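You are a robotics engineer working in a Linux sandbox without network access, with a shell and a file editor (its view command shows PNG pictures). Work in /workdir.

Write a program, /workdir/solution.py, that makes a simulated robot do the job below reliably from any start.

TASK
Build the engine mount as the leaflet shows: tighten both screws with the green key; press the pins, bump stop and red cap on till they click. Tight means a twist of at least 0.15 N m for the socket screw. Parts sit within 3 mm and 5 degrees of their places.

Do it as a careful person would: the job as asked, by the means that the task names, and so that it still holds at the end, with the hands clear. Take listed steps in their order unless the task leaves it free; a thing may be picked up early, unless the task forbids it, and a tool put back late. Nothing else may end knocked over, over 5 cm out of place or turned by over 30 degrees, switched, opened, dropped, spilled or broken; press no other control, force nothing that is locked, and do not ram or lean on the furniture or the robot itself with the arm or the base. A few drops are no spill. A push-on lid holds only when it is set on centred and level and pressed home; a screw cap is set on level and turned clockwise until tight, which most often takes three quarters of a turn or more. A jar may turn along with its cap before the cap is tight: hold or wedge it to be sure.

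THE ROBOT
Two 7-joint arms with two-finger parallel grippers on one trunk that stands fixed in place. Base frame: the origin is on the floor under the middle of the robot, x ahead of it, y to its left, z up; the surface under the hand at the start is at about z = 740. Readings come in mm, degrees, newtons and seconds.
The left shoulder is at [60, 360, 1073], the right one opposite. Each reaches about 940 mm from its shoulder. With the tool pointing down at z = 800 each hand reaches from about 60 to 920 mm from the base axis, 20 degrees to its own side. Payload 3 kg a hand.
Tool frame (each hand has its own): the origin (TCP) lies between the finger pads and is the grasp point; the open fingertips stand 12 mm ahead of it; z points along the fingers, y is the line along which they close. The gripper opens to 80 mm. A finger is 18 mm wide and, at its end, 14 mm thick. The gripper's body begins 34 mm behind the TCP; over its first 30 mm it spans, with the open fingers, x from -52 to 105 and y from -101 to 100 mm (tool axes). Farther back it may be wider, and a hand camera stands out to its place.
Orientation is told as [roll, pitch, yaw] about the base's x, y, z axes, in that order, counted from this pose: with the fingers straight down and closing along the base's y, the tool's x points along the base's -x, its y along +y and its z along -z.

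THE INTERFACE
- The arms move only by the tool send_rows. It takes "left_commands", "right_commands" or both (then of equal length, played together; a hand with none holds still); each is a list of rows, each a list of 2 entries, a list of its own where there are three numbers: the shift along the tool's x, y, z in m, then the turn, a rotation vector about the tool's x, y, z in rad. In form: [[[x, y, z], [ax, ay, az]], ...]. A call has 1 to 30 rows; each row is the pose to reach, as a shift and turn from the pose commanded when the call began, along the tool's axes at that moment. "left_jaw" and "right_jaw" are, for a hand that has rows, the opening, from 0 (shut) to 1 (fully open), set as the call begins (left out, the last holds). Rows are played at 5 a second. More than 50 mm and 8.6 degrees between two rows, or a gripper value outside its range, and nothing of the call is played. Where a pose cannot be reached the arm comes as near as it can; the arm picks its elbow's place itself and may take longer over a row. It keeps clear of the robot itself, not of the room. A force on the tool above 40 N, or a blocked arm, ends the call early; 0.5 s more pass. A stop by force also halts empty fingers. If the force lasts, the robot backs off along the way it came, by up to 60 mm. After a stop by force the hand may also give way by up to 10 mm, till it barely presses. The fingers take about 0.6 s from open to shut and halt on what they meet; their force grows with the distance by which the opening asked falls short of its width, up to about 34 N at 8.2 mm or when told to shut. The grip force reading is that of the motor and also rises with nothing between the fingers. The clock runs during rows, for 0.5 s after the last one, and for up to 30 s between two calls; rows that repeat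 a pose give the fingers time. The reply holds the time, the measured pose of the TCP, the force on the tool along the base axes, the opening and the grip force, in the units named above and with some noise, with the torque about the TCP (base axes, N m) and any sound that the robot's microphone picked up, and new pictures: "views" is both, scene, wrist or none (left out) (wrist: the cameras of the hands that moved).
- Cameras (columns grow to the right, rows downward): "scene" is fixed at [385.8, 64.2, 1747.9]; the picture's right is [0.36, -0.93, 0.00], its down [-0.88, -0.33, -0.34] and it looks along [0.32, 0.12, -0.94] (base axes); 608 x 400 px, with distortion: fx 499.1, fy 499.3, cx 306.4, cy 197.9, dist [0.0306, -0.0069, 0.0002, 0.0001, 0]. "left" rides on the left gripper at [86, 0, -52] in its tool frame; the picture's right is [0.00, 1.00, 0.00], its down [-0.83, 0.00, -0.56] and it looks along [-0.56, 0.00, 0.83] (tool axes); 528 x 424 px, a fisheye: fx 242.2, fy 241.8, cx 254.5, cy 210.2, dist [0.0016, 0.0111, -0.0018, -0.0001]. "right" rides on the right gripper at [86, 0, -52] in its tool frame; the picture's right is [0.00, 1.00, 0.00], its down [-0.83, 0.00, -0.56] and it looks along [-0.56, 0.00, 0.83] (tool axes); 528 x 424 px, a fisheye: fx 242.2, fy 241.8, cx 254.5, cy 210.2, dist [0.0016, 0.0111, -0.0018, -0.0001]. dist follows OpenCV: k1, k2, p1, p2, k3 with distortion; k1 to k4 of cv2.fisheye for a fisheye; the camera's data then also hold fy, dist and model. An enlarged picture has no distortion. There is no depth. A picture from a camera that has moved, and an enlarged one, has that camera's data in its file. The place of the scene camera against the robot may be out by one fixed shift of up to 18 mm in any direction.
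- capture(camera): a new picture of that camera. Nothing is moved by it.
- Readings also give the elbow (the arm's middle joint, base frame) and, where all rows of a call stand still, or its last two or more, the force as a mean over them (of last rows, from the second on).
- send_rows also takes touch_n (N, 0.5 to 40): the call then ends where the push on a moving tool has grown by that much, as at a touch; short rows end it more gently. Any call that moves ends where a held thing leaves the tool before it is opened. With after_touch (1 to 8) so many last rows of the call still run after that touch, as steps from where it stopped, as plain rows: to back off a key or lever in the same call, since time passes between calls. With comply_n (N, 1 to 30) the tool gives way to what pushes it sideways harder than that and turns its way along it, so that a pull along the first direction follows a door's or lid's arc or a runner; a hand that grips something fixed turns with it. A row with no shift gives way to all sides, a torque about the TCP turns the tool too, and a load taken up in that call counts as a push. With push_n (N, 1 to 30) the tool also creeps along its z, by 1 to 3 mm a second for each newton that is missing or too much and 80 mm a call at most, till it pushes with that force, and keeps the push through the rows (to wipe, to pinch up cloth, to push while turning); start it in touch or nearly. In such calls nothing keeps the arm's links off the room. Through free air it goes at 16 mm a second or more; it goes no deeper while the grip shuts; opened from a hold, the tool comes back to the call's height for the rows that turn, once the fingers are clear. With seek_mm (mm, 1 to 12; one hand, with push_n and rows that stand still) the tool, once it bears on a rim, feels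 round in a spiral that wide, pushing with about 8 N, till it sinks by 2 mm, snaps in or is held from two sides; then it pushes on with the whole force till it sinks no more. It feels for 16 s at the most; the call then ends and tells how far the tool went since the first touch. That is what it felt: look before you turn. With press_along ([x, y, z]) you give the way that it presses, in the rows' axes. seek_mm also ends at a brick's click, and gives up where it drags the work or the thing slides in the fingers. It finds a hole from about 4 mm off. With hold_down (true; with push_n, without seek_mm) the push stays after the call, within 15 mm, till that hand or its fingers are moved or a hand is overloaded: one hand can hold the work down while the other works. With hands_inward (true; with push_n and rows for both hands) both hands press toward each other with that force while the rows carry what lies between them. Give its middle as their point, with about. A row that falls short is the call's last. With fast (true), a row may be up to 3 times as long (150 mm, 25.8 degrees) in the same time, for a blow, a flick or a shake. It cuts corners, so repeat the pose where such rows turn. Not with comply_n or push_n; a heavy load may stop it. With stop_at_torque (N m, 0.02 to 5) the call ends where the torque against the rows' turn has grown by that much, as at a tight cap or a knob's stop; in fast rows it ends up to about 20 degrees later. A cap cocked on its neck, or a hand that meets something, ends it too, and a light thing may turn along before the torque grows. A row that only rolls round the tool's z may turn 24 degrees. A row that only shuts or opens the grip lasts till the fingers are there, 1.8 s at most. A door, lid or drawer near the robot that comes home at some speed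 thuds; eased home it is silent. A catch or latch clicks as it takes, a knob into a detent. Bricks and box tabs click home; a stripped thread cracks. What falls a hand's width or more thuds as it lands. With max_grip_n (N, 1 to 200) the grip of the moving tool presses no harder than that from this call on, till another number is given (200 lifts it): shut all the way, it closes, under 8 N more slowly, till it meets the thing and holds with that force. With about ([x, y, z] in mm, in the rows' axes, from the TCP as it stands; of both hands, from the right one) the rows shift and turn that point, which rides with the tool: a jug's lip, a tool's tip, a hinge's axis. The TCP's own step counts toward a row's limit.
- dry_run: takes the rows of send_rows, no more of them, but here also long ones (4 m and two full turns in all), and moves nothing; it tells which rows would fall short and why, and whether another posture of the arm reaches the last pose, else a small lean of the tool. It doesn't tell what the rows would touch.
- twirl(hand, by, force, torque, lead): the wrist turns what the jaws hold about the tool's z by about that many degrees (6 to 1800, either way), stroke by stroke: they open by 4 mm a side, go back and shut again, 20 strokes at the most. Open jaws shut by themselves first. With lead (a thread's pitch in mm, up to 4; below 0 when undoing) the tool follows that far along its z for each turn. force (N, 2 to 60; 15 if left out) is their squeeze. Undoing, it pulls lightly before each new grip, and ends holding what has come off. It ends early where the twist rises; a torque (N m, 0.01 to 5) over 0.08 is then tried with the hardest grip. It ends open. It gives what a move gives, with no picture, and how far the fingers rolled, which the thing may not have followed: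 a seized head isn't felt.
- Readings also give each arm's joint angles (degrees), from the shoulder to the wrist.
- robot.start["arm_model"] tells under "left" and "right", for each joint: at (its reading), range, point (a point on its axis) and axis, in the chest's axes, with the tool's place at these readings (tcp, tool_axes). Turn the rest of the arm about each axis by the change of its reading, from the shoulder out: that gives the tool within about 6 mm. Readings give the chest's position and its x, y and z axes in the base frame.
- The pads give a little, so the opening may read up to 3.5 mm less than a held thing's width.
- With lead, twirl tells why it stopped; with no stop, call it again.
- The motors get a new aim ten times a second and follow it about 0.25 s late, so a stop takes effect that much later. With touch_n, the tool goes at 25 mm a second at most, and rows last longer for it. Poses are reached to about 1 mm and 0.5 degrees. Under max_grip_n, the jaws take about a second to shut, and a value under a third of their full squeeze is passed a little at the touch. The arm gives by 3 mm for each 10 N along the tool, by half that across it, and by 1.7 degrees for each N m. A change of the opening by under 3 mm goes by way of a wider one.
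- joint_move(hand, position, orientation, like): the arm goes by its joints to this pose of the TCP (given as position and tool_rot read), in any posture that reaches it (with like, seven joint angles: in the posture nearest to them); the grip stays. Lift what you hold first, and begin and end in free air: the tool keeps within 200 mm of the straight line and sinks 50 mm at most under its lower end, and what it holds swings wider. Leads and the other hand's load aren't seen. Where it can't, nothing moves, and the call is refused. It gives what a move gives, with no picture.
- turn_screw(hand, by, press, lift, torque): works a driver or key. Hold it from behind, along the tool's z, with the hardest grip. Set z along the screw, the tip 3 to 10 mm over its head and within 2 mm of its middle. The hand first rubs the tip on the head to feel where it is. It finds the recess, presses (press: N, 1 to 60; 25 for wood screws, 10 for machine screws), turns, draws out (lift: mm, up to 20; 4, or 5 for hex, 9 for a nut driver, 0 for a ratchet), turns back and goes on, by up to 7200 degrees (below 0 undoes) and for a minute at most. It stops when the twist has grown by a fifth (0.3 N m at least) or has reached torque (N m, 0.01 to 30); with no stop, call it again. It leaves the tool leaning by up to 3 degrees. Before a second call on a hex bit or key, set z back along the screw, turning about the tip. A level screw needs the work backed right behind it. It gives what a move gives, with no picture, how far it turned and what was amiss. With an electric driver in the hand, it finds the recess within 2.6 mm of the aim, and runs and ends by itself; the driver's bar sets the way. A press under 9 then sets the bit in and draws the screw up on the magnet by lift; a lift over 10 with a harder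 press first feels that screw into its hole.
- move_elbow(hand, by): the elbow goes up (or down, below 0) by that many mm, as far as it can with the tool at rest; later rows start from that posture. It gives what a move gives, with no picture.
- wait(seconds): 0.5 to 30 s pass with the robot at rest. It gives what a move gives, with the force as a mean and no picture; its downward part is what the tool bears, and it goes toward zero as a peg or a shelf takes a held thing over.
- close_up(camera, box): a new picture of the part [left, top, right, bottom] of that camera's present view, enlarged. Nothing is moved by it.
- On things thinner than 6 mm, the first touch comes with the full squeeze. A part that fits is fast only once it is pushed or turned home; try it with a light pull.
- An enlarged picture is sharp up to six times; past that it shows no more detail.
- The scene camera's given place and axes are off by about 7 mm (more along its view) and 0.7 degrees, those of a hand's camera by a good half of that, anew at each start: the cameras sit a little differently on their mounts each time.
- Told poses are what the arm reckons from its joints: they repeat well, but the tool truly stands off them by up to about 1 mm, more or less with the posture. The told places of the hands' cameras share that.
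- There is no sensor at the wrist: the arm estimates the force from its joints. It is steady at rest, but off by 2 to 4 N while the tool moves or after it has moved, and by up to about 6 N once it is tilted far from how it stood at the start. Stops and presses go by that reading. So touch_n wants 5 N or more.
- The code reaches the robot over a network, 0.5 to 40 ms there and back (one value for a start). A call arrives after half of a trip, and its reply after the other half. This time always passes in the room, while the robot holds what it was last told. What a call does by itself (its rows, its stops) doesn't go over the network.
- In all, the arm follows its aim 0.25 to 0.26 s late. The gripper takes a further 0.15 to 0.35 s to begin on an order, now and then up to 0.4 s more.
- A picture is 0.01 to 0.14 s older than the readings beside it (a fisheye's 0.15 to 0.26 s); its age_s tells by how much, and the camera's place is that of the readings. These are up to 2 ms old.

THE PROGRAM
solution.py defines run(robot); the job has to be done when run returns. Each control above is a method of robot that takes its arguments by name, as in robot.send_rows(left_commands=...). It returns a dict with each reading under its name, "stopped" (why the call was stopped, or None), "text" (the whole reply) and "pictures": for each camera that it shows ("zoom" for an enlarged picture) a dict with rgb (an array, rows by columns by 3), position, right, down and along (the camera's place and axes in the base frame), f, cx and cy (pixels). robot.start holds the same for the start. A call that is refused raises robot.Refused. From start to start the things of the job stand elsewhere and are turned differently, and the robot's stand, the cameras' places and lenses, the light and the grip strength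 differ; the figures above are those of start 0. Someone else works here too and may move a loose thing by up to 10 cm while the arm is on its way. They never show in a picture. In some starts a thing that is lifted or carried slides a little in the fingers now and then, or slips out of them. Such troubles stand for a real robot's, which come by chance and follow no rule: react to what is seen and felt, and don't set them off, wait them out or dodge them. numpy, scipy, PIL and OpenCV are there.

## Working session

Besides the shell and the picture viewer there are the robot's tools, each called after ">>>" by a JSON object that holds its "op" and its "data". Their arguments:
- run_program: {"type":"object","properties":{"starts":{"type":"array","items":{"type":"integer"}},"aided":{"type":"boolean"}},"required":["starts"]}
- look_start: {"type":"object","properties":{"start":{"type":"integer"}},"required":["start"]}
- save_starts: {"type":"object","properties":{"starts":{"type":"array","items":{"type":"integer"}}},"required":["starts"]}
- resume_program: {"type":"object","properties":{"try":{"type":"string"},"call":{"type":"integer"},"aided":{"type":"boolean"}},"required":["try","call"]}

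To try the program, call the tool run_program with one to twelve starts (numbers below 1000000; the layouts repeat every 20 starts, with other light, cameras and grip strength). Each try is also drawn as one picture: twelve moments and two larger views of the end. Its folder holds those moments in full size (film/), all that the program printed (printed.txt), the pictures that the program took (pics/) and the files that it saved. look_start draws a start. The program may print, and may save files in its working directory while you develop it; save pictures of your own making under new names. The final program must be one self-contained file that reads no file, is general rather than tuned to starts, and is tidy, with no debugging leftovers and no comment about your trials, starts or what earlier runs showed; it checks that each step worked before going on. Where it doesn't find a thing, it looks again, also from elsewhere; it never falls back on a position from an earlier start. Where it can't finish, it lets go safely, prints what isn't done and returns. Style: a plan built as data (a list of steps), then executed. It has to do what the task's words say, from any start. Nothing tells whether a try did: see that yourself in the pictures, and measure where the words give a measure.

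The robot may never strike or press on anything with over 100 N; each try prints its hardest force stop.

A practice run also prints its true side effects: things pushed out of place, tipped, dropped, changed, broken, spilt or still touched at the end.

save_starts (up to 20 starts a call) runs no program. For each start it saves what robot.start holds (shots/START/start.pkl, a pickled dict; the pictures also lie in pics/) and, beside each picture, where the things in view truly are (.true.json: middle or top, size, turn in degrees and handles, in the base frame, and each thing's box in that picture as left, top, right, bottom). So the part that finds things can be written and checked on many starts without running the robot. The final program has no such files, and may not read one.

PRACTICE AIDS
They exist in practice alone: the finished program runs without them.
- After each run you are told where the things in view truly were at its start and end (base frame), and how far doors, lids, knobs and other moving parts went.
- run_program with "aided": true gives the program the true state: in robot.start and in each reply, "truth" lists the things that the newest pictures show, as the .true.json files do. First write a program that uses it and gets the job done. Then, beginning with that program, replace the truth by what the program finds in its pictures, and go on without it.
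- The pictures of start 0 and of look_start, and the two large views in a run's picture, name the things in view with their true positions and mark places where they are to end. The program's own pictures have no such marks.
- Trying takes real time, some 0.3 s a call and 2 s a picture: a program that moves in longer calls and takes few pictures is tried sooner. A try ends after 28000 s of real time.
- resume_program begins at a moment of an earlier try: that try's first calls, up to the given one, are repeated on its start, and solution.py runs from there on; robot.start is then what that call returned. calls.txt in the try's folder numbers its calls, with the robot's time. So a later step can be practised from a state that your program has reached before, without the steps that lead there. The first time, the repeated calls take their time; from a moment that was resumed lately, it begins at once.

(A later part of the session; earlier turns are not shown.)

```bash
cd /workdir && cat src/20_pictures.py src/30_shapes.py
```

```text
# ---------------------------------------------------------------- pictures

# The logarithms of red and of blue over green, less those of the table top.
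PALETTE = {"table": (0, 0), "grey": (0.11, 0.10), "yellow": (0.28, -0.4), "red": (1.1, 0), "orange": (1.05, -0.65),
           "green": (-0.65, -0.4), "blue": (-0.7, 0.95)}


def tint(rgb):
    levels = np.log(cv2.GaussianBlur(rgb, (0, 0), 1.2) + 6)
    return levels[..., [0, 2]] - levels[..., [1]]


class Picture:
    """A picture with its camera.

    mount corrects the camera's told place (a shift and a turn in its own axes); blocks are boxes that hide things;
    table_tint is how this camera renders the table top.
    """

    def __init__(self, data, mount=(0, 0, 0, 0, 0, 0), blocks=(), table_tint=None):
        self.data, self.blocks, self.table_tint, self.gradients = data, list(blocks), table_tint, {}
        self.rgb = np.asarray(data["rgb"], np.float32)
        told = np.column_stack([data["right"], data["down"], data["along"]])
        self.position = np.asarray(data["position"], float) + told @ mount[:3]
        self.axes = told @ turned(mount[3:])

    def project(self, points):
        data = self.data
        local = (np.asarray(points, float) - self.position) @ self.axes
        if data.get("model") == "fisheye":
            off_axis = np.hypot(local[..., 0], local[..., 1]) + 1e-9
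            angle = np.arctan2(off_axis, local[..., 2])
            bent = angle * (1 + sum(k * angle ** (2 * i + 2) for i, k in enumerate(data["dist"])))
            flat = local[..., :2] * (bent / off_axis)[..., None]
        else:
            flat = local[..., :2] / np.maximum(local[..., 2:], 1e-3)
        return flat * [data["f"], data.get("fy", data["f"])] + [data["cx"], data["cy"]]

    def covers(self, pixels, border=2):
        rows, columns = self.rgb.shape[:2]
        return np.all((pixels >= border) & (pixels <= [columns - 1 - border, rows - 1 - border]), axis=-1)

    def sees(self, points, blocks=()):
        seen = self.covers(self.project(points), 4)
        for pose, low, high in [*self.blocks, *blocks]:
            eye = pose.inward(self.position)
            way = (pose.inward(points[seen]) - eye + 1e-9).T
            first, second = (low - eye)[:, None] / way, (high - eye)[:, None] / way
            enters, leaves = np.minimum(first, second).max(0), np.maximum(first, second).min(0)
            seen[seen] = ~((enters < leaves) & (enters < 1) & (leaves > 0))
        return seen

    def sample(self, pixels, image=None):
        """The image's values at these pixels (rows by columns by 2)."""
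        image = self.rgb if image is None else image
        return cv2.remap(image, pixels.astype(np.float32), None, cv2.INTER_LINEAR, borderMode=cv2.BORDER_REPLICATE)

    @cached_property
    def colours(self):
        """For each pixel, the number of the nearest colour in the palette."""
        shades = np.array(list(PALETTE.values()), np.float32)
        return (((tint(self.rgb) - self.table_tint)[..., None, :] - shades) ** 2).sum(-1).argmin(-1)

    def shows(self, colour, points):
        """How much of that colour the picture has at these points (rows by columns by 3)."""
        return self.sample(self.project(points), np.float32(self.colours == list(PALETTE).index(colour)))

    def contrast(self, pixels, normals, signs, blur):
        """The step across each edge point, in grey levels; a sign tells on which side it must be brighter."""
        blur = round(max(blur, 0.8) * 4) / 4
        if blur not in self.gradients:
            soft = cv2.GaussianBlur(self.rgb, (0, 0), blur)
            self.gradients[blur] = [cv2.Sobel(soft, -1, *order) * blur * 2.5 / 8 for order in ((1, 0), (0, 1))]
        by_column, by_row = (self.sample(pixels, image) for image in self.gradients[blur])
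        across = by_column * normals[..., :1] + by_row * normals[..., 1:]
        along = by_row * normals[..., :1] - by_column * normals[..., 1:]
        step = np.where(signs == 0, np.sqrt((across ** 2).mean(-1)), signs * across.mean(-1))
        return np.maximum(step - 0.5 * np.sqrt((along ** 2).mean(-1)), 0)


# ---------------------------------------------------------------- fitting edge models to pictures
# A shape is a function of the eye's place that gives its visible edge points: rows of (point, tangent, sign).
# Outlines run anticlockwise as seen; sign +1 means brighter outside, -1 brighter inside, 0 either.

def circle(centre, radius, sign=0, toward=None, spread=90):
    """A level circle, or the arc of it that lies toward a point."""
    middle, spread = (0, 180) if toward is None else (bearing(toward - np.asarray(centre, float)), spread)
    count = max(6, int((24 + 3 * radius) * spread / 180))
    angle = np.radians(middle + spread * (2 * np.arange(count) + 1 - count) / count)
    cos, sin, zero = np.cos(angle), np.sin(angle), np.zeros(count)
    return np.column_stack([centre + radius * np.stack([cos, sin, zero], 1), -sin, cos, zero, zero + sign])


def line(start, end, sign=0, pitch=2.0):
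    start, end = np.asarray(start, float), np.asarray(end, float)
    count = max(3, int(np.linalg.norm(end - start) / pitch))
    points = start + (end - start) * ((np.arange(count) + 0.5) / count)[:, None]
    return np.column_stack([points, np.tile([*unit(end - start), sign], (count, 1))])


def rectangle(low, high, z, sign=0, pitch=2.0):
    corners = [(low[0], low[1], z), (high[0], low[1], z), (high[0], high[1], z), (low[0], high[1], z)]
    return np.vstack([line(a, b, sign, pitch) for a, b in zip(corners, corners[1:] + corners[:1])])


def outline(profile, eye, sign=0, pitch=1.0):
    """The silhouette of a convex turned body, given by the (radius, height) corners of its profile."""
    angle = np.linspace(0, 2 * np.pi, 72, endpoint=False)
    rims = [np.column_stack([r * np.cos(angle), r * np.sin(angle), 0 * angle + z]) for r, z in profile]
    return silhouette(np.vstack(rims), eye, sign, pitch)


def silhouette(points, eye, sign=0, pitch=1.0):
    """The silhouette of the convex body round these points."""
    toward = unit(eye - points.mean(0))
    right = unit(np.cross(UP, toward) + [1e-6, 0, 0])
    flat = (points - eye) @ np.column_stack([right, np.cross(toward, right)]) / ((eye - points) @ toward)[:, None]
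    hull = points[cv2.convexHull(flat.astype(np.float32), returnPoints=False).ravel()]
    hull = np.vstack([hull, hull[:1]])
    steps = np.diff(hull, axis=0)
    run = np.concatenate([[0], np.cumsum(np.linalg.norm(steps - np.outer(steps @ toward, toward), axis=1))])
    ticks = np.arange(pitch / 2, run[-1], pitch)
    return np.column_stack([*(np.interp(ticks, run, column) for column in hull.T),
                            unit(steps[np.searchsorted(run, ticks) - 1]), 0 * ticks + sign])


def behind_cylinder(edges, eye, radius, low, high, centre=(0, 0)):
    """Which edge points an upright cylinder hides."""
    shares = np.linspace(0.003, 0.45, 60)[:, None, None]
    on_the_way = edges[:, :3] + (eye - edges[:, :3]) * shares
    inside = np.linalg.norm(on_the_way[..., :2] - centre, axis=-1) < radius
    return (inside & (on_the_way[..., 2] > low) & (on_the_way[..., 2] < high)).any(0)


def edge_pixels(picture, pose, edges):
    pixels = picture.project(pose.outward(edges[:, :3]))
    tangents = unit(picture.project(pose.outward(edges[:, :3] + 0.01 * edges[:, 3:6])) - pixels)
    return pixels, tangents[:, ::-1] * [-1, 1]


def visible_edges(shape, picture, pose):
    edges = shape(pose.inward(picture.position))
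    return edges[picture.sees(pose.outward(edges[:, :3]))]


def pixel_size(picture, point):
    """Millimetres to a pixel at this point."""
    return 1 / np.linalg.norm(picture.project(point + picture.axes[:, 0]) - picture.project(point))


def search(shape, picture, poses, shifts, step=1.0):
    """The best of these poses, each shifted by these vectors."""
    blur = 0.6 * step / pixel_size(picture, poses[0].position)
    best = (0.0, poses[len(poses) // 2])
    for trial in poses:
        edges = visible_edges(shape, picture, trial)
        if len(edges) < 8:
            continue
        normals = edge_pixels(picture, trial, edges)[1]
        pixels = picture.project(trial.outward(edges[:, :3]) + shifts[:, None])
        contrast = picture.contrast(pixels, normals, edges[:, 6], blur)
        scores = (contrast / (contrast + 12)).mean(1)
        if scores.max() > best[0]:
            best = (scores.max(), Pose(trial.position + shifts[scores.argmax()], trial.axes))
    return best[1]


def grid(ranges, step, axes=np.eye(3)):
    """Shifts within these ranges along these axes."""
    ticks = [np.arange(-int(reach / step), int(reach / step) + 1) * step for reach in ranges]
    return np.stack(np.meshgrid(*ticks), -1).reshape(-1, 3) @ axes.T


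def nearest_edges(picture, pose, edges, reach):
    """Where each edge point shows in the picture, its normal there, and how clear it is (0 to 1)."""
    pixels, normals = edge_pixels(picture, pose, edges)
    offsets = np.arange(-np.ceil(reach) - 1, np.ceil(reach) + 1.1, 0.5)
    contrast = picture.contrast(pixels[:, None] + normals[:, None] * offsets[:, None], normals[:, None],
                                edges[:, 6:], 1.0)
    before, here, after = contrast[:, :-2], contrast[:, 1:-1], contrast[:, 2:]
    worth = np.where((here > before) & (here >= after), here / (here + 25), 0) / (1 + (offsets[1:-1] / reach) ** 2)
    row, peak = np.arange(len(edges)), worth.argmax(1)
    before, here, after = before[row, peak], here[row, peak], after[row, peak]
    offset = offsets[1:-1][peak] + 0.25 * (after - before) / np.maximum(2 * here - before - after, 1e-3)
    clarity = np.where(worth[row, peak] > 0, here ** 2 / (here ** 2 + 8 ** 2), 0)
    return pixels + normals * offset[:, None], normals, clarity


def refine(shape, pictures, pose, doubt, reach=1.0, prior=None):
    """Draws a pose onto the edges near it.

    doubt is how far it may lie from the prior (mm along, degrees about the prior's axes). Gives the pose and the
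    share of its edge points that the pictures confirm.
    """
    prior, doubt = prior or pose, np.maximum(doubt, 1e-3)
    change = np.concatenate([prior.inward(pose.position), rotation_vector(prior.axes.T @ pose.axes)])
    confirmed = 0.0
    for share in (1, 1, 0.6, 0.4, 0.3, 0.3):
        pose = prior.changed(change)
        normal, pull, hits = np.diag(doubt ** -2.0), -change * doubt ** -2.0, []
        for picture in pictures:
            edges = visible_edges(shape, picture, pose)
            if len(edges) < 8:
                continue
            window = max(share * reach / pixel_size(picture, pose.position), 1.5)
            found, normals, clarity = nearest_edges(picture, pose, edges, window)
            pixels = picture.project(pose.outward(edges[:, :3]))
            slopes = np.column_stack([
                dot(picture.project(prior.changed(change + nudge).outward(edges[:, :3])) - pixels, normals) / 0.01
                for nudge in 0.01 * np.eye(6)])
            gaps = dot(found - pixels, normals)
            weights = clarity / (1 + (2 * gaps / window) ** 2) ** 2
            normal += slopes.T @ (slopes * weights[:, None])
            pull += slopes.T @ (gaps * weights)
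            hits.append(clarity * (np.abs(gaps) < 0.7 * window))
        if not hits:
            return pose, 0.0
        change, confirmed = change + np.linalg.solve(normal, pull), np.concatenate(hits).mean()
    return prior.changed(change), confirmed


# ---------------------------------------------------------------- the things
# Each thing has its origin in the middle of the face that it rests on; x runs across a long thing, y along it.

POSTS = np.array([[0, 45, 0], [0, -45, 0]], float)
POST_TOP = 72.0
BOLTS = np.array([[x, y, 13.3] for x in (-43, 43) for y in (-106, 106)], float)
TRAY_HOLES = np.array([[x, y, 16] for x in (-24, 24) for y in (-44, 0, 44)], float)
PIN_HOLES = np.array([[-53, 48, 13], [-53, -48, 13]], float)
STOP_HOLE = np.array([-53, 16, 13], float)
STUD = np.array([-53, -18, 13], float)
STAND_TOP = 28.0
HANDLE = 87.0


def round_shape(radius, sign=0):
    return lambda eye: circle((0, 0, 0), radius, sign)


def fixture_shape(eye):
    return np.vstack([circle(bolt, 2.2, 1) for bolt in BOLTS])


def finger_shape(eye):
    """The faces of the shut fingers' pads that the hand's camera sees, in the tool's frame."""
    return np.vstack([line((8.8, -8.25, -4), (8.8, -8.25, 9), pitch=0.5), line((8.8, 8.25, -4), (8.8, 8.25, 9), pitch=0.5)])


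def tray_shape(eye):
    return rectangle((-40, -60), (40, 60), 16)


def stand_shape(eye):
    return rectangle((-16, -16), (16, 16), STAND_TOP, pitch=1.0)


def post_shape(eye):
    return np.vstack([circle((0, 0, 0), 6.0), circle((0, 0, 0), 4.25)])


def stud_shape(eye):
    return circle((0, 0, 0), 3.5)


def ring_shape(eye):
    return np.vstack([outline([(19, 0), (20, 1), (20, 9), (19, 10)], eye, 1), circle((0, 0, 10), 8.3)])


def bush_shape(eye):
    rim = outline([(13.1, 0), (14, 0.9), (14, 31.1), (13.1, 32)], eye, pitch=1.5)
    return np.vstack([circle((0, 0, 32), 12.7, 1), circle((0, 0, 32), 9.2, -1), rim[rim[:, 2] < 30]])


def arm_shape(eye):
    deck = [line((-71, -60, 13), (-22, -60, 13)), line((-22, 60, 13), (-71, 60, 13)), line((-71, 60, 13), (-71, -60, 13))]
    deck = np.vstack(deck + [circle(hole, 5.1) for hole in (*PIN_HOLES, STOP_HOLE)])
    for post in POSTS:
        deck = deck[~behind_cylinder(deck, eye, 22.5, 0, 32, post[:2])]
    return np.vstack([deck] + [circle(post + 32 * UP, radius) for post in POSTS for radius in (16, 21)])


def plate_shape(eye):
    corners = np.array(list(itertools.product((-19, 19), (-66, 66), (0, 5))), float)
    return np.vstack([silhouette(corners, eye, pitch=2.0)] + [circle(post + 5 * UP, 5.0) for post in POSTS])


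def screw_shape(eye):
    return np.vstack([outline([(6.5, 0), (6.5, 7.6), (6.1, 8)], eye, 1, 0.5), circle((0, 0, 8), 3.7, 1)])


def pin_shape(eye):
    return np.vstack([outline([(6.5, 0), (6.5, 12.7), (3, 19)], eye, 0, 0.7), circle((0, 0, 19), 3.0)])


def stop_shape(eye):
    return outline([(13, 0), (13, 10.5), (9, 18.7), (5, 20.8)], eye)


def cap_shape(eye):
    return outline([(7, 0), (7.5, 0.5), (7.5, 18.2), (5, 21)], eye, 0, 0.7)


def key_shape(eye):
    corners = np.array(list(itertools.product((-6, 6), (-32, 32), (HANDLE - 6, HANDLE + 6))))
    rounding = 3 * unit(np.array(list(itertools.product((-1, -0.4, 0, 0.4, 1), repeat=3))) + 1e-9)
    hexagon = [(3.35 * np.sin(angle), 3.35 * np.cos(angle)) for angle in np.radians(range(0, 360, 60))]
    shaft = silhouette(np.array([(*corner, z) for corner in hexagon for z in (0, HANDLE)]), eye, 1, 0.7)
    shaft = shaft[~behind_cylinder(shaft, eye, 14, HANDLE - 10, HANDLE + 10) & (shaft[:, 2] < HANDLE - 12)]
    return np.vstack([silhouette((corners[:, None] + rounding).reshape(-1, 3), eye, 0, 1.5), shaft])


@dataclass
class Body:
    """An upright prism: a rectangle of these half sizes, grown by a radius. Its top's colour helps to find it."""
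    top: float
    half: tuple = (0, 0)
    radius: float = 0
    centre: tuple = (0, 0)
    colour: str = None
    hole: float = 0
    low: float = 0

    def distance(self, points):
        beyond = np.abs(points[..., :2] - self.centre) - self.half
        return np.linalg.norm(np.maximum(beyond, 0), axis=-1) + np.minimum(beyond.max(-1), 0) - self.radius


@dataclass(frozen=True)
class Grip:
    """The width between the fingers, the fingertips' height above the thing's origin, and the heading against its x."""
    width: float
    tip: float
    turn: float = 0
    drawback: float = 0


@dataclass(eq=False)
class Kind:
    """period is the turn after which it looks the same (0 if it is round); peg is how far it reaches below its origin."""
    name: str
    shape: object
    bodies: list
    period: int = 0
    grips: tuple = ()
    peg: float = 0
    leans: range = range(-10, 50, 5)

    @property
    def height(self):
        return max(body.top for body in self.bodies)

    @property
    def radius(self):
        return max(np.linalg.norm(np.abs(body.centre) + body.half) + body.radius for body in self.bodies)


FIXTURE = Kind("fixture", fixture_shape, [
    Body(12, (52, 115)), Body(20, (42, 85)), Body(20, (22, 97)),
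    *(Body(12, (4, 112), centre=(x, 0), colour="blue") for x in (-47, 47)),
    *(Body(12, (48, 7), centre=(0, y), colour="blue") for y in (-106, 106)),
    *(Body(POST_TOP, radius=7, centre=post[:2]) for post in POSTS)], 180)
TRAY = Kind("tray", tray_shape, [Body(16, (40, 60), colour="grey"), Body(6, (12, 82))], 180)
STAND = Kind("key stand", stand_shape, [Body(STAND_TOP, (16, 16)), Body(6, (12, 38))], 180)
KEY = Kind("key", key_shape, [Body(96, (6, 32), 3, colour="green", low=78), Body(78, radius=3.5)], 180,
           (Grip(70, 72.5), Grip(70, 72.5, 180)), leans=range(-40, -15, 5))
RING = Kind("ring", ring_shape, [Body(10, radius=20, colour="grey", hole=8)], 0, (Grip(40, 2),))
BUSH = Kind("bush", bush_shape, [Body(32, radius=14, colour="grey", hole=7)], 0, (Grip(28, 14), Grip(28, 22, 0, 0.3)))
ARM = Kind("cast arm", arm_shape, [
    *(Body(32, radius=22, centre=post[:2], colour="grey", hole=15) for post in POSTS), Body(28, (10, 24)),
    Body(13, (24.5, 60), centre=(-46.5, 0), colour="grey"), Body(13, (12, 30), centre=(-20, 0)),
    Body(29, radius=4, centre=STUD[:2])], 360, (Grip(68, 21), Grip(68, 21, 180)), leans=range(-20, 35, 5))
PLATE = Kind("plate", plate_shape, [Body(5, (19, 66), colour="yellow"), Body(17, (7, 20))], 180,
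             (Grip(40, 7), Grip(14, 7, 90), Grip(40, 7, 180), Grip(14, 7, 270)))
SCREW = Kind("screw", screw_shape, [Body(8, radius=6.5)], 0, (Grip(13, 1.8),), 12)
PIN = Kind("pin", pin_shape, [Body(19, radius=6.5)], 0, (Grip(13, 3),), 10)
STOP = Kind("bump stop", stop_shape, [Body(15, radius=13, colour="orange"), Body(21, radius=9)], 0, (Grip(26, 2),), 10)
CAP = Kind("cap", cap_shape, [Body(15, radius=7.5, colour="red"), Body(21, radius=7.5)], 0,
           (Grip(15, 6), Grip(15, 11, 0, 0.3)))


@dataclass(eq=False)
class Thing:
    kind: Kind
    pose: Pose

    def clearance(self, points):
        """How far these points keep from it; a gap above it counts threefold."""
        local = self.pose.inward(points)
        return np.min([np.maximum(body.distance(local), 3 * (local[..., 2] - body.top))
                       for body in self.kind.bodies], axis=0)

    def blocks(self, margin=0.0):
        """Its bodies as boxes."""
        spans = [(body, np.add(body.half, body.radius + margin)) for body in self.kind.bodies]
        return [(self.pose, np.append(body.centre - span, body.low - margin), np.append(body.centre + span, body.top + margin))
                for body, span in spans]

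    def frame(self, margin):
        """The corners of the box round it."""
        return np.vstack([pose.outward(list(itertools.product(*zip(low, high)))) for pose, low, high in self.blocks(margin)])
```

```bash
cd /workdir && cat src/40_hand.py src/45_plan.py src/50_survey.py
```

```text
# ---------------------------------------------------------------- the hands

class Hand:
    """One arm with its gripper and camera."""

    def __init__(self, robot, side):
        self.robot, self.side, self.reply = robot, side, robot.start
        self.aim, self.aim_axes = self.tcp, self.axes
        self.heading = 180 + wrap(bearing(self.axes[:, 0]) - 180)
        self.lean = np.degrees(np.arcsin(self.axes[2, 0]))
        self.mount, self.finger_offset, self.table_tint = np.zeros(6), np.zeros(3), None
        self.load = self.held = None
        first = Picture(robot.start["pictures"][side])
        self.lens = first.data
        self.camera_place = (first.position - self.tcp) @ self.axes
        self.camera_axes = self.axes.T @ first.axes

    def reading(self, name):
        return np.array(self.reply[f"{self.side}_{name}"], float)

    @property
    def tcp(self):
        return self.reading("position")

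    @property
    def axes(self):
        return Rotation.from_euler("xyz", self.reading("tool_rot"), degrees=True).as_matrix() @ np.diag([-1.0, 1, -1])

    @property
    def tool(self):
        return Pose(self.tcp, self.axes)

    @property
    def stance(self):
        return np.array([*self.aim, self.heading, self.lean])

    @property
    def width(self):
        return float(self.reading("width"))

    @property
    def force(self):
        return self.reading("contact_force")

    def play(self, poses, opening=None, **options):
        """Sends (tcp, axes) as rows; tells whether something stopped them."""
        for first in range(0, len(poses), 30):
            batch = poses[first:first + 30]
            rows = [[((tcp - self.aim) @ self.aim_axes / 1000).tolist(),
                     np.radians(rotation_vector(self.aim_axes.T @ axes)).tolist()] for tcp, axes in batch]
            call = {f"{self.side}_commands": rows, **options}
            if opening is not None:
                call[f"{self.side}_jaw"] = float(np.clip(opening / 80, 0, 1))
            self.reply = self.robot.send_rows(**call)
            if self.reply["stopped"]:
                self.take_up(batch)
                return True
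            self.aim, self.aim_axes = batch[-1]
        return False

    def take_up(self, poses):
        """Reckons the commanded pose after these rows were stopped."""
        if "on the row's line" in self.reply["stopped"]:
            poses = [(self.aim, self.aim_axes), *poses]
            shares = np.linspace(0, 1, 21)
            between = [(tcp + share * (next_tcp - tcp), axes @ turned(share * rotation_vector(axes.T @ next_axes)))
                       for (tcp, axes), (next_tcp, next_axes) in zip(poses, poses[1:]) for share in shares]
            tcp, axes = self.tcp, self.axes
            self.aim, self.aim_axes = min(between, key=lambda pose: np.linalg.norm(pose[0] - tcp)
                                          + 2 * np.linalg.norm(rotation_vector(pose[1].T @ axes)))
        else:
            self.aim, self.aim_axes = self.tcp - self.axes @ ((self.force @ self.axes) * [0.15, 0.15, 0.3]), self.axes

    def recentre(self, share=0.4):
        """In free air: draws the reckoned command toward the measured pose, so that errors don't add up."""
        self.aim = self.aim + share * (self.tcp - self.aim)
        self.aim_axes = self.aim_axes @ turned(share * rotation_vector(self.aim_axes.T @ self.axes))

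    def follow(self, path, step=40.0, turn=7.0, rest=1, **options):
        """Goes along a path of (x, y, z, heading, lean) at so many mm and degrees a row."""
        path = np.vstack([self.stance, path])
        gaps = np.diff(path, axis=0)
        rows = np.maximum(np.linalg.norm(gaps[:, :3], axis=1) / step, np.linalg.norm(gaps[:, 3:], axis=1) / turn)
        clock = np.concatenate([[0], np.cumsum(rows + 1e-6)])
        ticks = np.linspace(0, clock[-1], int(np.ceil(clock[-1])) + 1)[1:]
        points = np.column_stack([np.interp(ticks, clock, column) for column in path.T])
        poses = [(point[:3], tool_axes(*point[3:])) for point in points]
        stopped = self.play(poses + poses[-1:] * rest, **options)
        self.heading, self.lean = path[-1, 3:]
        if stopped:
            self.heading += wrap(bearing(self.aim_axes[:, 0]) - self.heading)
            self.lean = np.degrees(np.arcsin(self.aim_axes[2, 0]))
        return stopped

    def move(self, tcp, heading=None, lean=None, **options):
        heading = self.heading if heading is None else heading
        lean = self.lean if lean is None else lean
        return self.follow([[*tcp, heading, lean]], **options)

    def grip(self, opening, rows=4, **options):
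        self.play([(self.aim, self.aim_axes)] * rows, opening=opening, **options)

    def look(self, points, blocks=()):
        """An enlarged picture of the hand's camera that holds these points."""
        lens = dict(self.lens, position=self.tcp + self.axes @ self.camera_place)
        lens["right"], lens["down"], lens["along"] = (self.axes @ self.camera_axes).T
        pixels = Picture(lens, self.mount).project(points).reshape(-1, 2)
        size = np.array(self.lens["rgb"].shape[1::-1])
        middle = (pixels.min(0) + pixels.max(0)) / 2
        half = np.maximum(np.ptp(pixels, axis=0) / 2, 30)
        low, high = np.clip(middle - half, 0, size - 30), np.clip(middle + half, 30, size)
        reply = self.robot.close_up(camera=self.side, box=[int(v) for v in (*low, *high)])
        return Picture(reply["pictures"]["zoom"], self.mount, [*self.blocks(), *blocks], self.table_tint)

    def blocks(self):
        """The fingers and the palm as boxes, a little enlarged."""
        tool, half = self.tool.at(self.finger_offset), self.width / 2
        boxes = [((-10, half - 1.2, -7), (10, half + 15, 12.5)), ((-11.5, half + 7, -34), (11.5, half + 26, -5)),
                 ((-20, 0, -100), (20, 103, -32))]
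        return [(tool, *np.sort(np.array(box) * [1, way, 1], axis=0)) for box in boxes for way in (1, -1)]


# ---------------------------------------------------------------- choosing how to hold things

HEADINGS = np.arange(-90.0, 480.0, 10.0)


def hand_points(opening):
    """Points on the hand's underside, in the tool's frame."""
    half = opening / 2
    finger = [(x, half + y, z) for x in (-8.8, -4.4, 0, 4.4, 8.8) for z, back in ((12, 14), (3, 14.5), (-6, 15))
              for y in np.linspace(0, back, 4)]
    finger += [(x, half + y, z) for x in (-10, -5, 0, 5, 10) for y, z in ((18, -11), (22, -17), (26, -22))]
    palm = [(x, y, z) for x, z in ((0, -34), (9, -34), (19, -34), (25, -42), (31, -50), (32, -65), (32, -85))
            for y in np.arange(2, 104, 5)]
    box = [(x, y, z) for x, z in ((-28, -41), (-36, -41), (-44, -41), (-53, -41), (-53, -55), (-53, -70), (-53, -85))
           for y in (2, 8, 14, 21)]
    camera = [(x, y, z) for x, z in ((42, -62), (54, -60), (66, -57), (76, -52), (87, -46), (97, -56), (106, -68))
              for y in (3, 9, 16)]
    wrist = [(55 * np.cos(angle), 55 * np.sin(angle), z) for angle in np.linspace(0.1, 3.0, 12) for z in (-100, -130)]
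    one_side = np.array(finger + palm + [(-x, y, z) for x, y, z in palm if x] + box + camera + wrist)
    return np.vstack([one_side, one_side * [1, -1, 1]])


def hold_height(grip, lean):
    """How high the TCP stands above the origin of a held thing."""
    return grip.tip + 12 * np.cos(np.radians(lean)) + 8.8 * abs(np.sin(np.radians(lean)))


def travel_height(kind, grip, lean):
    """The TCP's height at which a held thing passes over all others."""
    return TABLE + 110 + max(hold_height(grip, lean) + kind.peg, 30)


@dataclass
class Bench:
    """What stands on the table."""
    things: list
    clutter: np.ndarray = None
    bare: np.ndarray = None

    def clearance(self, points, without=()):
        """How far these points keep from everything; a gap above something counts threefold."""
        room = 3 * (points[..., 2] - TABLE - self.clutter[cell_of(points)])
        for thing in self.things:
            if thing not in without:
                near = ((np.linalg.norm(points[..., :2] - thing.pose.position[:2], axis=-1) < thing.kind.radius + 15)
                        & (points[..., 2] < thing.pose.position[2] + thing.kind.height + 5))
                room[near] = np.minimum(room[near], thing.clearance(points[near]))
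        return room


@dataclass
class Stance:
    """A way to hold a thing at a place, and its worth: from 0 (barely possible) to 1 (with room to spare)."""
    side: str
    lean: float
    grip: Grip
    heading: float
    worth: float


def stances(bench, kind, pose, play, without=(), period=360):
    """For each hand, lean and grip, the best heading to hold this kind at this pose, with so much play a finger."""
    best = {}
    for lean, grip in itertools.product(kind.leans, kind.grips):
        headings = pose.yaw + grip.turn + period * np.arange(-4, 5) if kind.period else HEADINGS
        tcp = pose.position + hold_height(grip, lean) * UP
        column = np.linspace(tcp, at_height(tcp, travel_height(kind, grip, lean)), 3)[:, None]
        for side, shoulder in SHOULDER.items():
            comfort = ease(side, column, headings, lean).min(0)
            within = (comfort > 0.2) & (tcp[1] * np.sign(shoulder[1]) > -260)
            if not within.any():
                continue
            points = tcp + hand_points(grip.width + 2 * play) @ tool_axes(headings[within], lean).transpose(0, 2, 1)
            room = bench.clearance(points, without).min(1)
            merits = np.array([np.minimum((comfort[within] - 0.2) / 1.6, 1), np.minimum((room - 1.5) / 4.5, 1)])
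            worth = np.where(merits.min(0) > 0, 0.7 * merits.min(0) + 0.3 * merits.mean(0), 0)
            liking = worth + 0.01 * comfort[within] + 0.002 * np.minimum(room, 15)
            if worth.max() > 0:
                chosen = liking.argmax()
                best[side, lean, grip] = Stance(side, lean, grip, headings[within][chosen], worth[chosen])
    return best


def best_transfer(picks, places):
    """The worth of the best pair of stances with the same hand, lean and grip, and that pair."""
    pairs = [(picks[key], places[key]) for key in picks if key in places]
    rated = [(min(pick.worth, place.worth) + 0.2 * (pick.worth + place.worth) - 0.006 * abs(pick.lean - 20)
              - pick.grip.drawback, pick, place) for pick, place in pairs]
    return max(rated, key=lambda entry: entry[0], default=(-1, None, None))


# ---------------------------------------------------------------- finding things on the table

CELL = 1.5
CELLS = np.stack(np.meshgrid(np.arange(530, 1010, CELL), np.arange(-690, 690, CELL), [TABLE], indexing="ij"), -1)[:, :, 0]


def cell_of(points):
    """Row and column of the table's cell under each point."""
    index = np.round((points[..., :2] - CELLS[0, 0, :2]) / CELL).astype(int)
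    return tuple(np.moveaxis(np.clip(index, 0, np.array(CELLS.shape[:2]) - 1), -1, 0))


def colour_map(pictures, colour, height):
    """For each cell, the share of the pictures that show this colour at this height above it."""
    points = CELLS + height * UP
    seen = [picture.sees(points) for picture in pictures]
    shown = sum(picture.shows(colour, points) * mask for picture, mask in zip(pictures, seen))
    return np.float32(shown / np.maximum(sum(seen), 1))


def candidates(kind, pictures, least, base=0.0):
    """Poses at which the pictures have the colours of this kind, with other colours round it; the best first."""
    reach = int((kind.radius + 10) / CELL)
    offsets = CELL * np.stack(np.mgrid[-reach:reach + 1, -reach:reach + 1], -1)
    layers = {}
    for body in kind.bodies:
        if body.colour:
            layers.setdefault((body.colour, base + body.top), []).append(body)
    maps = {layer: colour_map(pictures, *layer) for layer in layers}
    best, best_yaw = np.zeros(CELLS.shape[:2]), np.zeros(CELLS.shape[:2])
    for yaw in range(0, max(kind.period, 1), 5):
        local = offsets @ spin(yaw)[:2, :2]
        gap = np.min([body.distance(local) for body in kind.bodies], axis=0)
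        score = 0
        for layer, bodies in layers.items():
            inside = np.any([(body.distance(local) < -0.5) & (np.linalg.norm(local - body.centre, axis=-1) >= body.hole)
                             for body in bodies], axis=0)
            around = (gap > 2) & (np.min([body.distance(local) for body in bodies], axis=0) < 8)
            score += cv2.filter2D(maps[layer], -1, inside / inside.sum() - around / around.sum()) / len(layers)
        best_yaw[score > best] = yaw
        best = np.maximum(best, score)
    poses = []
    while best.max() > least and len(poses) < 12:
        cell = np.unravel_index(best.argmax(), best.shape)
        poses.append((Pose(CELLS[cell] + base * UP, spin(wrap(best_yaw[cell], kind.period or 360))), best[cell]))
        best[np.linalg.norm(CELLS - CELLS[cell], axis=-1) < max(kind.radius, 15)] = 0
    return poses


def fit_standing(kind, pictures, pose, reach=3.0):
    """The pose of an upright thing near this one, at the same height, and the share of its edges that show."""
    nearest = min(pictures, key=lambda picture: (not picture.sees(pose.position[None])[0],
                                                 np.linalg.norm(picture.position - pose.position)))
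    turns = np.arange(-4.5, 5, 1.5) if kind.period else (0,)
    step = max(0.6, pixel_size(nearest, pose.position))
    pose = search(kind.shape, nearest, [pose.spun(turn) for turn in turns], grid([reach, reach, 0], step), 1.3 * step)
    return refine(kind.shape, pictures, pose, [3, 3, 0, 0, 0, 3 if kind.period else 0], 2 * step)


def clutter_map(pictures, things):
    """Heights of what stands on the table besides these things, and where the bare table shows.

    Its height is not known: it counts as 50 mm high, or as a board that leans back if it runs out of view.
    """
    blocks = [block for thing in things for block in thing.blocks(4)]
    seen = [picture.sees(CELLS, blocks) for picture in pictures]
    bare = np.any([mask & (picture.shows("table", CELLS) > 0.5) for picture, mask in zip(pictures, seen)], axis=0)
    taken = ndimage.binary_opening(np.any(seen, axis=0) & ~bare, iterations=2)
    taken &= np.logical_or.accumulate(ndimage.binary_opening(bare, iterations=5), axis=0)
    board = np.logical_and.accumulate(~ndimage.binary_opening(bare, iterations=3)[::-1], axis=0)[::-1]
    board &= np.logical_or.accumulate(board & taken, axis=0)
    heights = np.where(board, 1.7 * CELL * np.cumsum(board, axis=0), 50 * taken)
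    return ndimage.maximum_filter(heights, 5), bare


def fit_camera(pictures, fixture):
    """The correction of a camera's mount with which the fixture's bolts agree in all its pictures."""
    marks = []
    for picture in pictures:
        if picture.sees(fixture.outward(BOLTS)).all():
            poses = [fixture.spun(turn) for turn in (-1.5, 0, 1.5)]
            pose = search(fixture_shape, picture, poses, grid([18, 18, 9], 1.5), 1.5)
            for bolt in BOLTS:
                head = search(round_shape(2.2, 1), picture, [pose.at(bolt)], grid([4, 4, 0], 0.5), 0.7)
                head, share = refine(round_shape(2.2, 1), [picture], head, [2, 2, 0, 0, 0, 0], 0.8)
                if share > 0.7:
                    marks.append((dict(picture.data, rgb=[]), bolt, picture.project(head.position)))
    if len(marks) < 14:
        raise Trouble("the fixture's bolts don't show")

    def misses(guess):
        pose = fixture.changed(np.array([*guess[6:8], 0, 0, 0, guess[8]]))
        gaps = [Picture(data, guess[:6]).project(pose.outward(bolt)) - pixel for data, bolt, pixel in marks]
        return np.concatenate([*gaps, 0.5 * guess[3:6]])

    best = least_squares(misses, np.zeros(9), loss="cauchy", f_scale=0.7)
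    note("camera", len(marks), best.x, np.median(np.abs(best.fun)))
    return best.x[:6]
```

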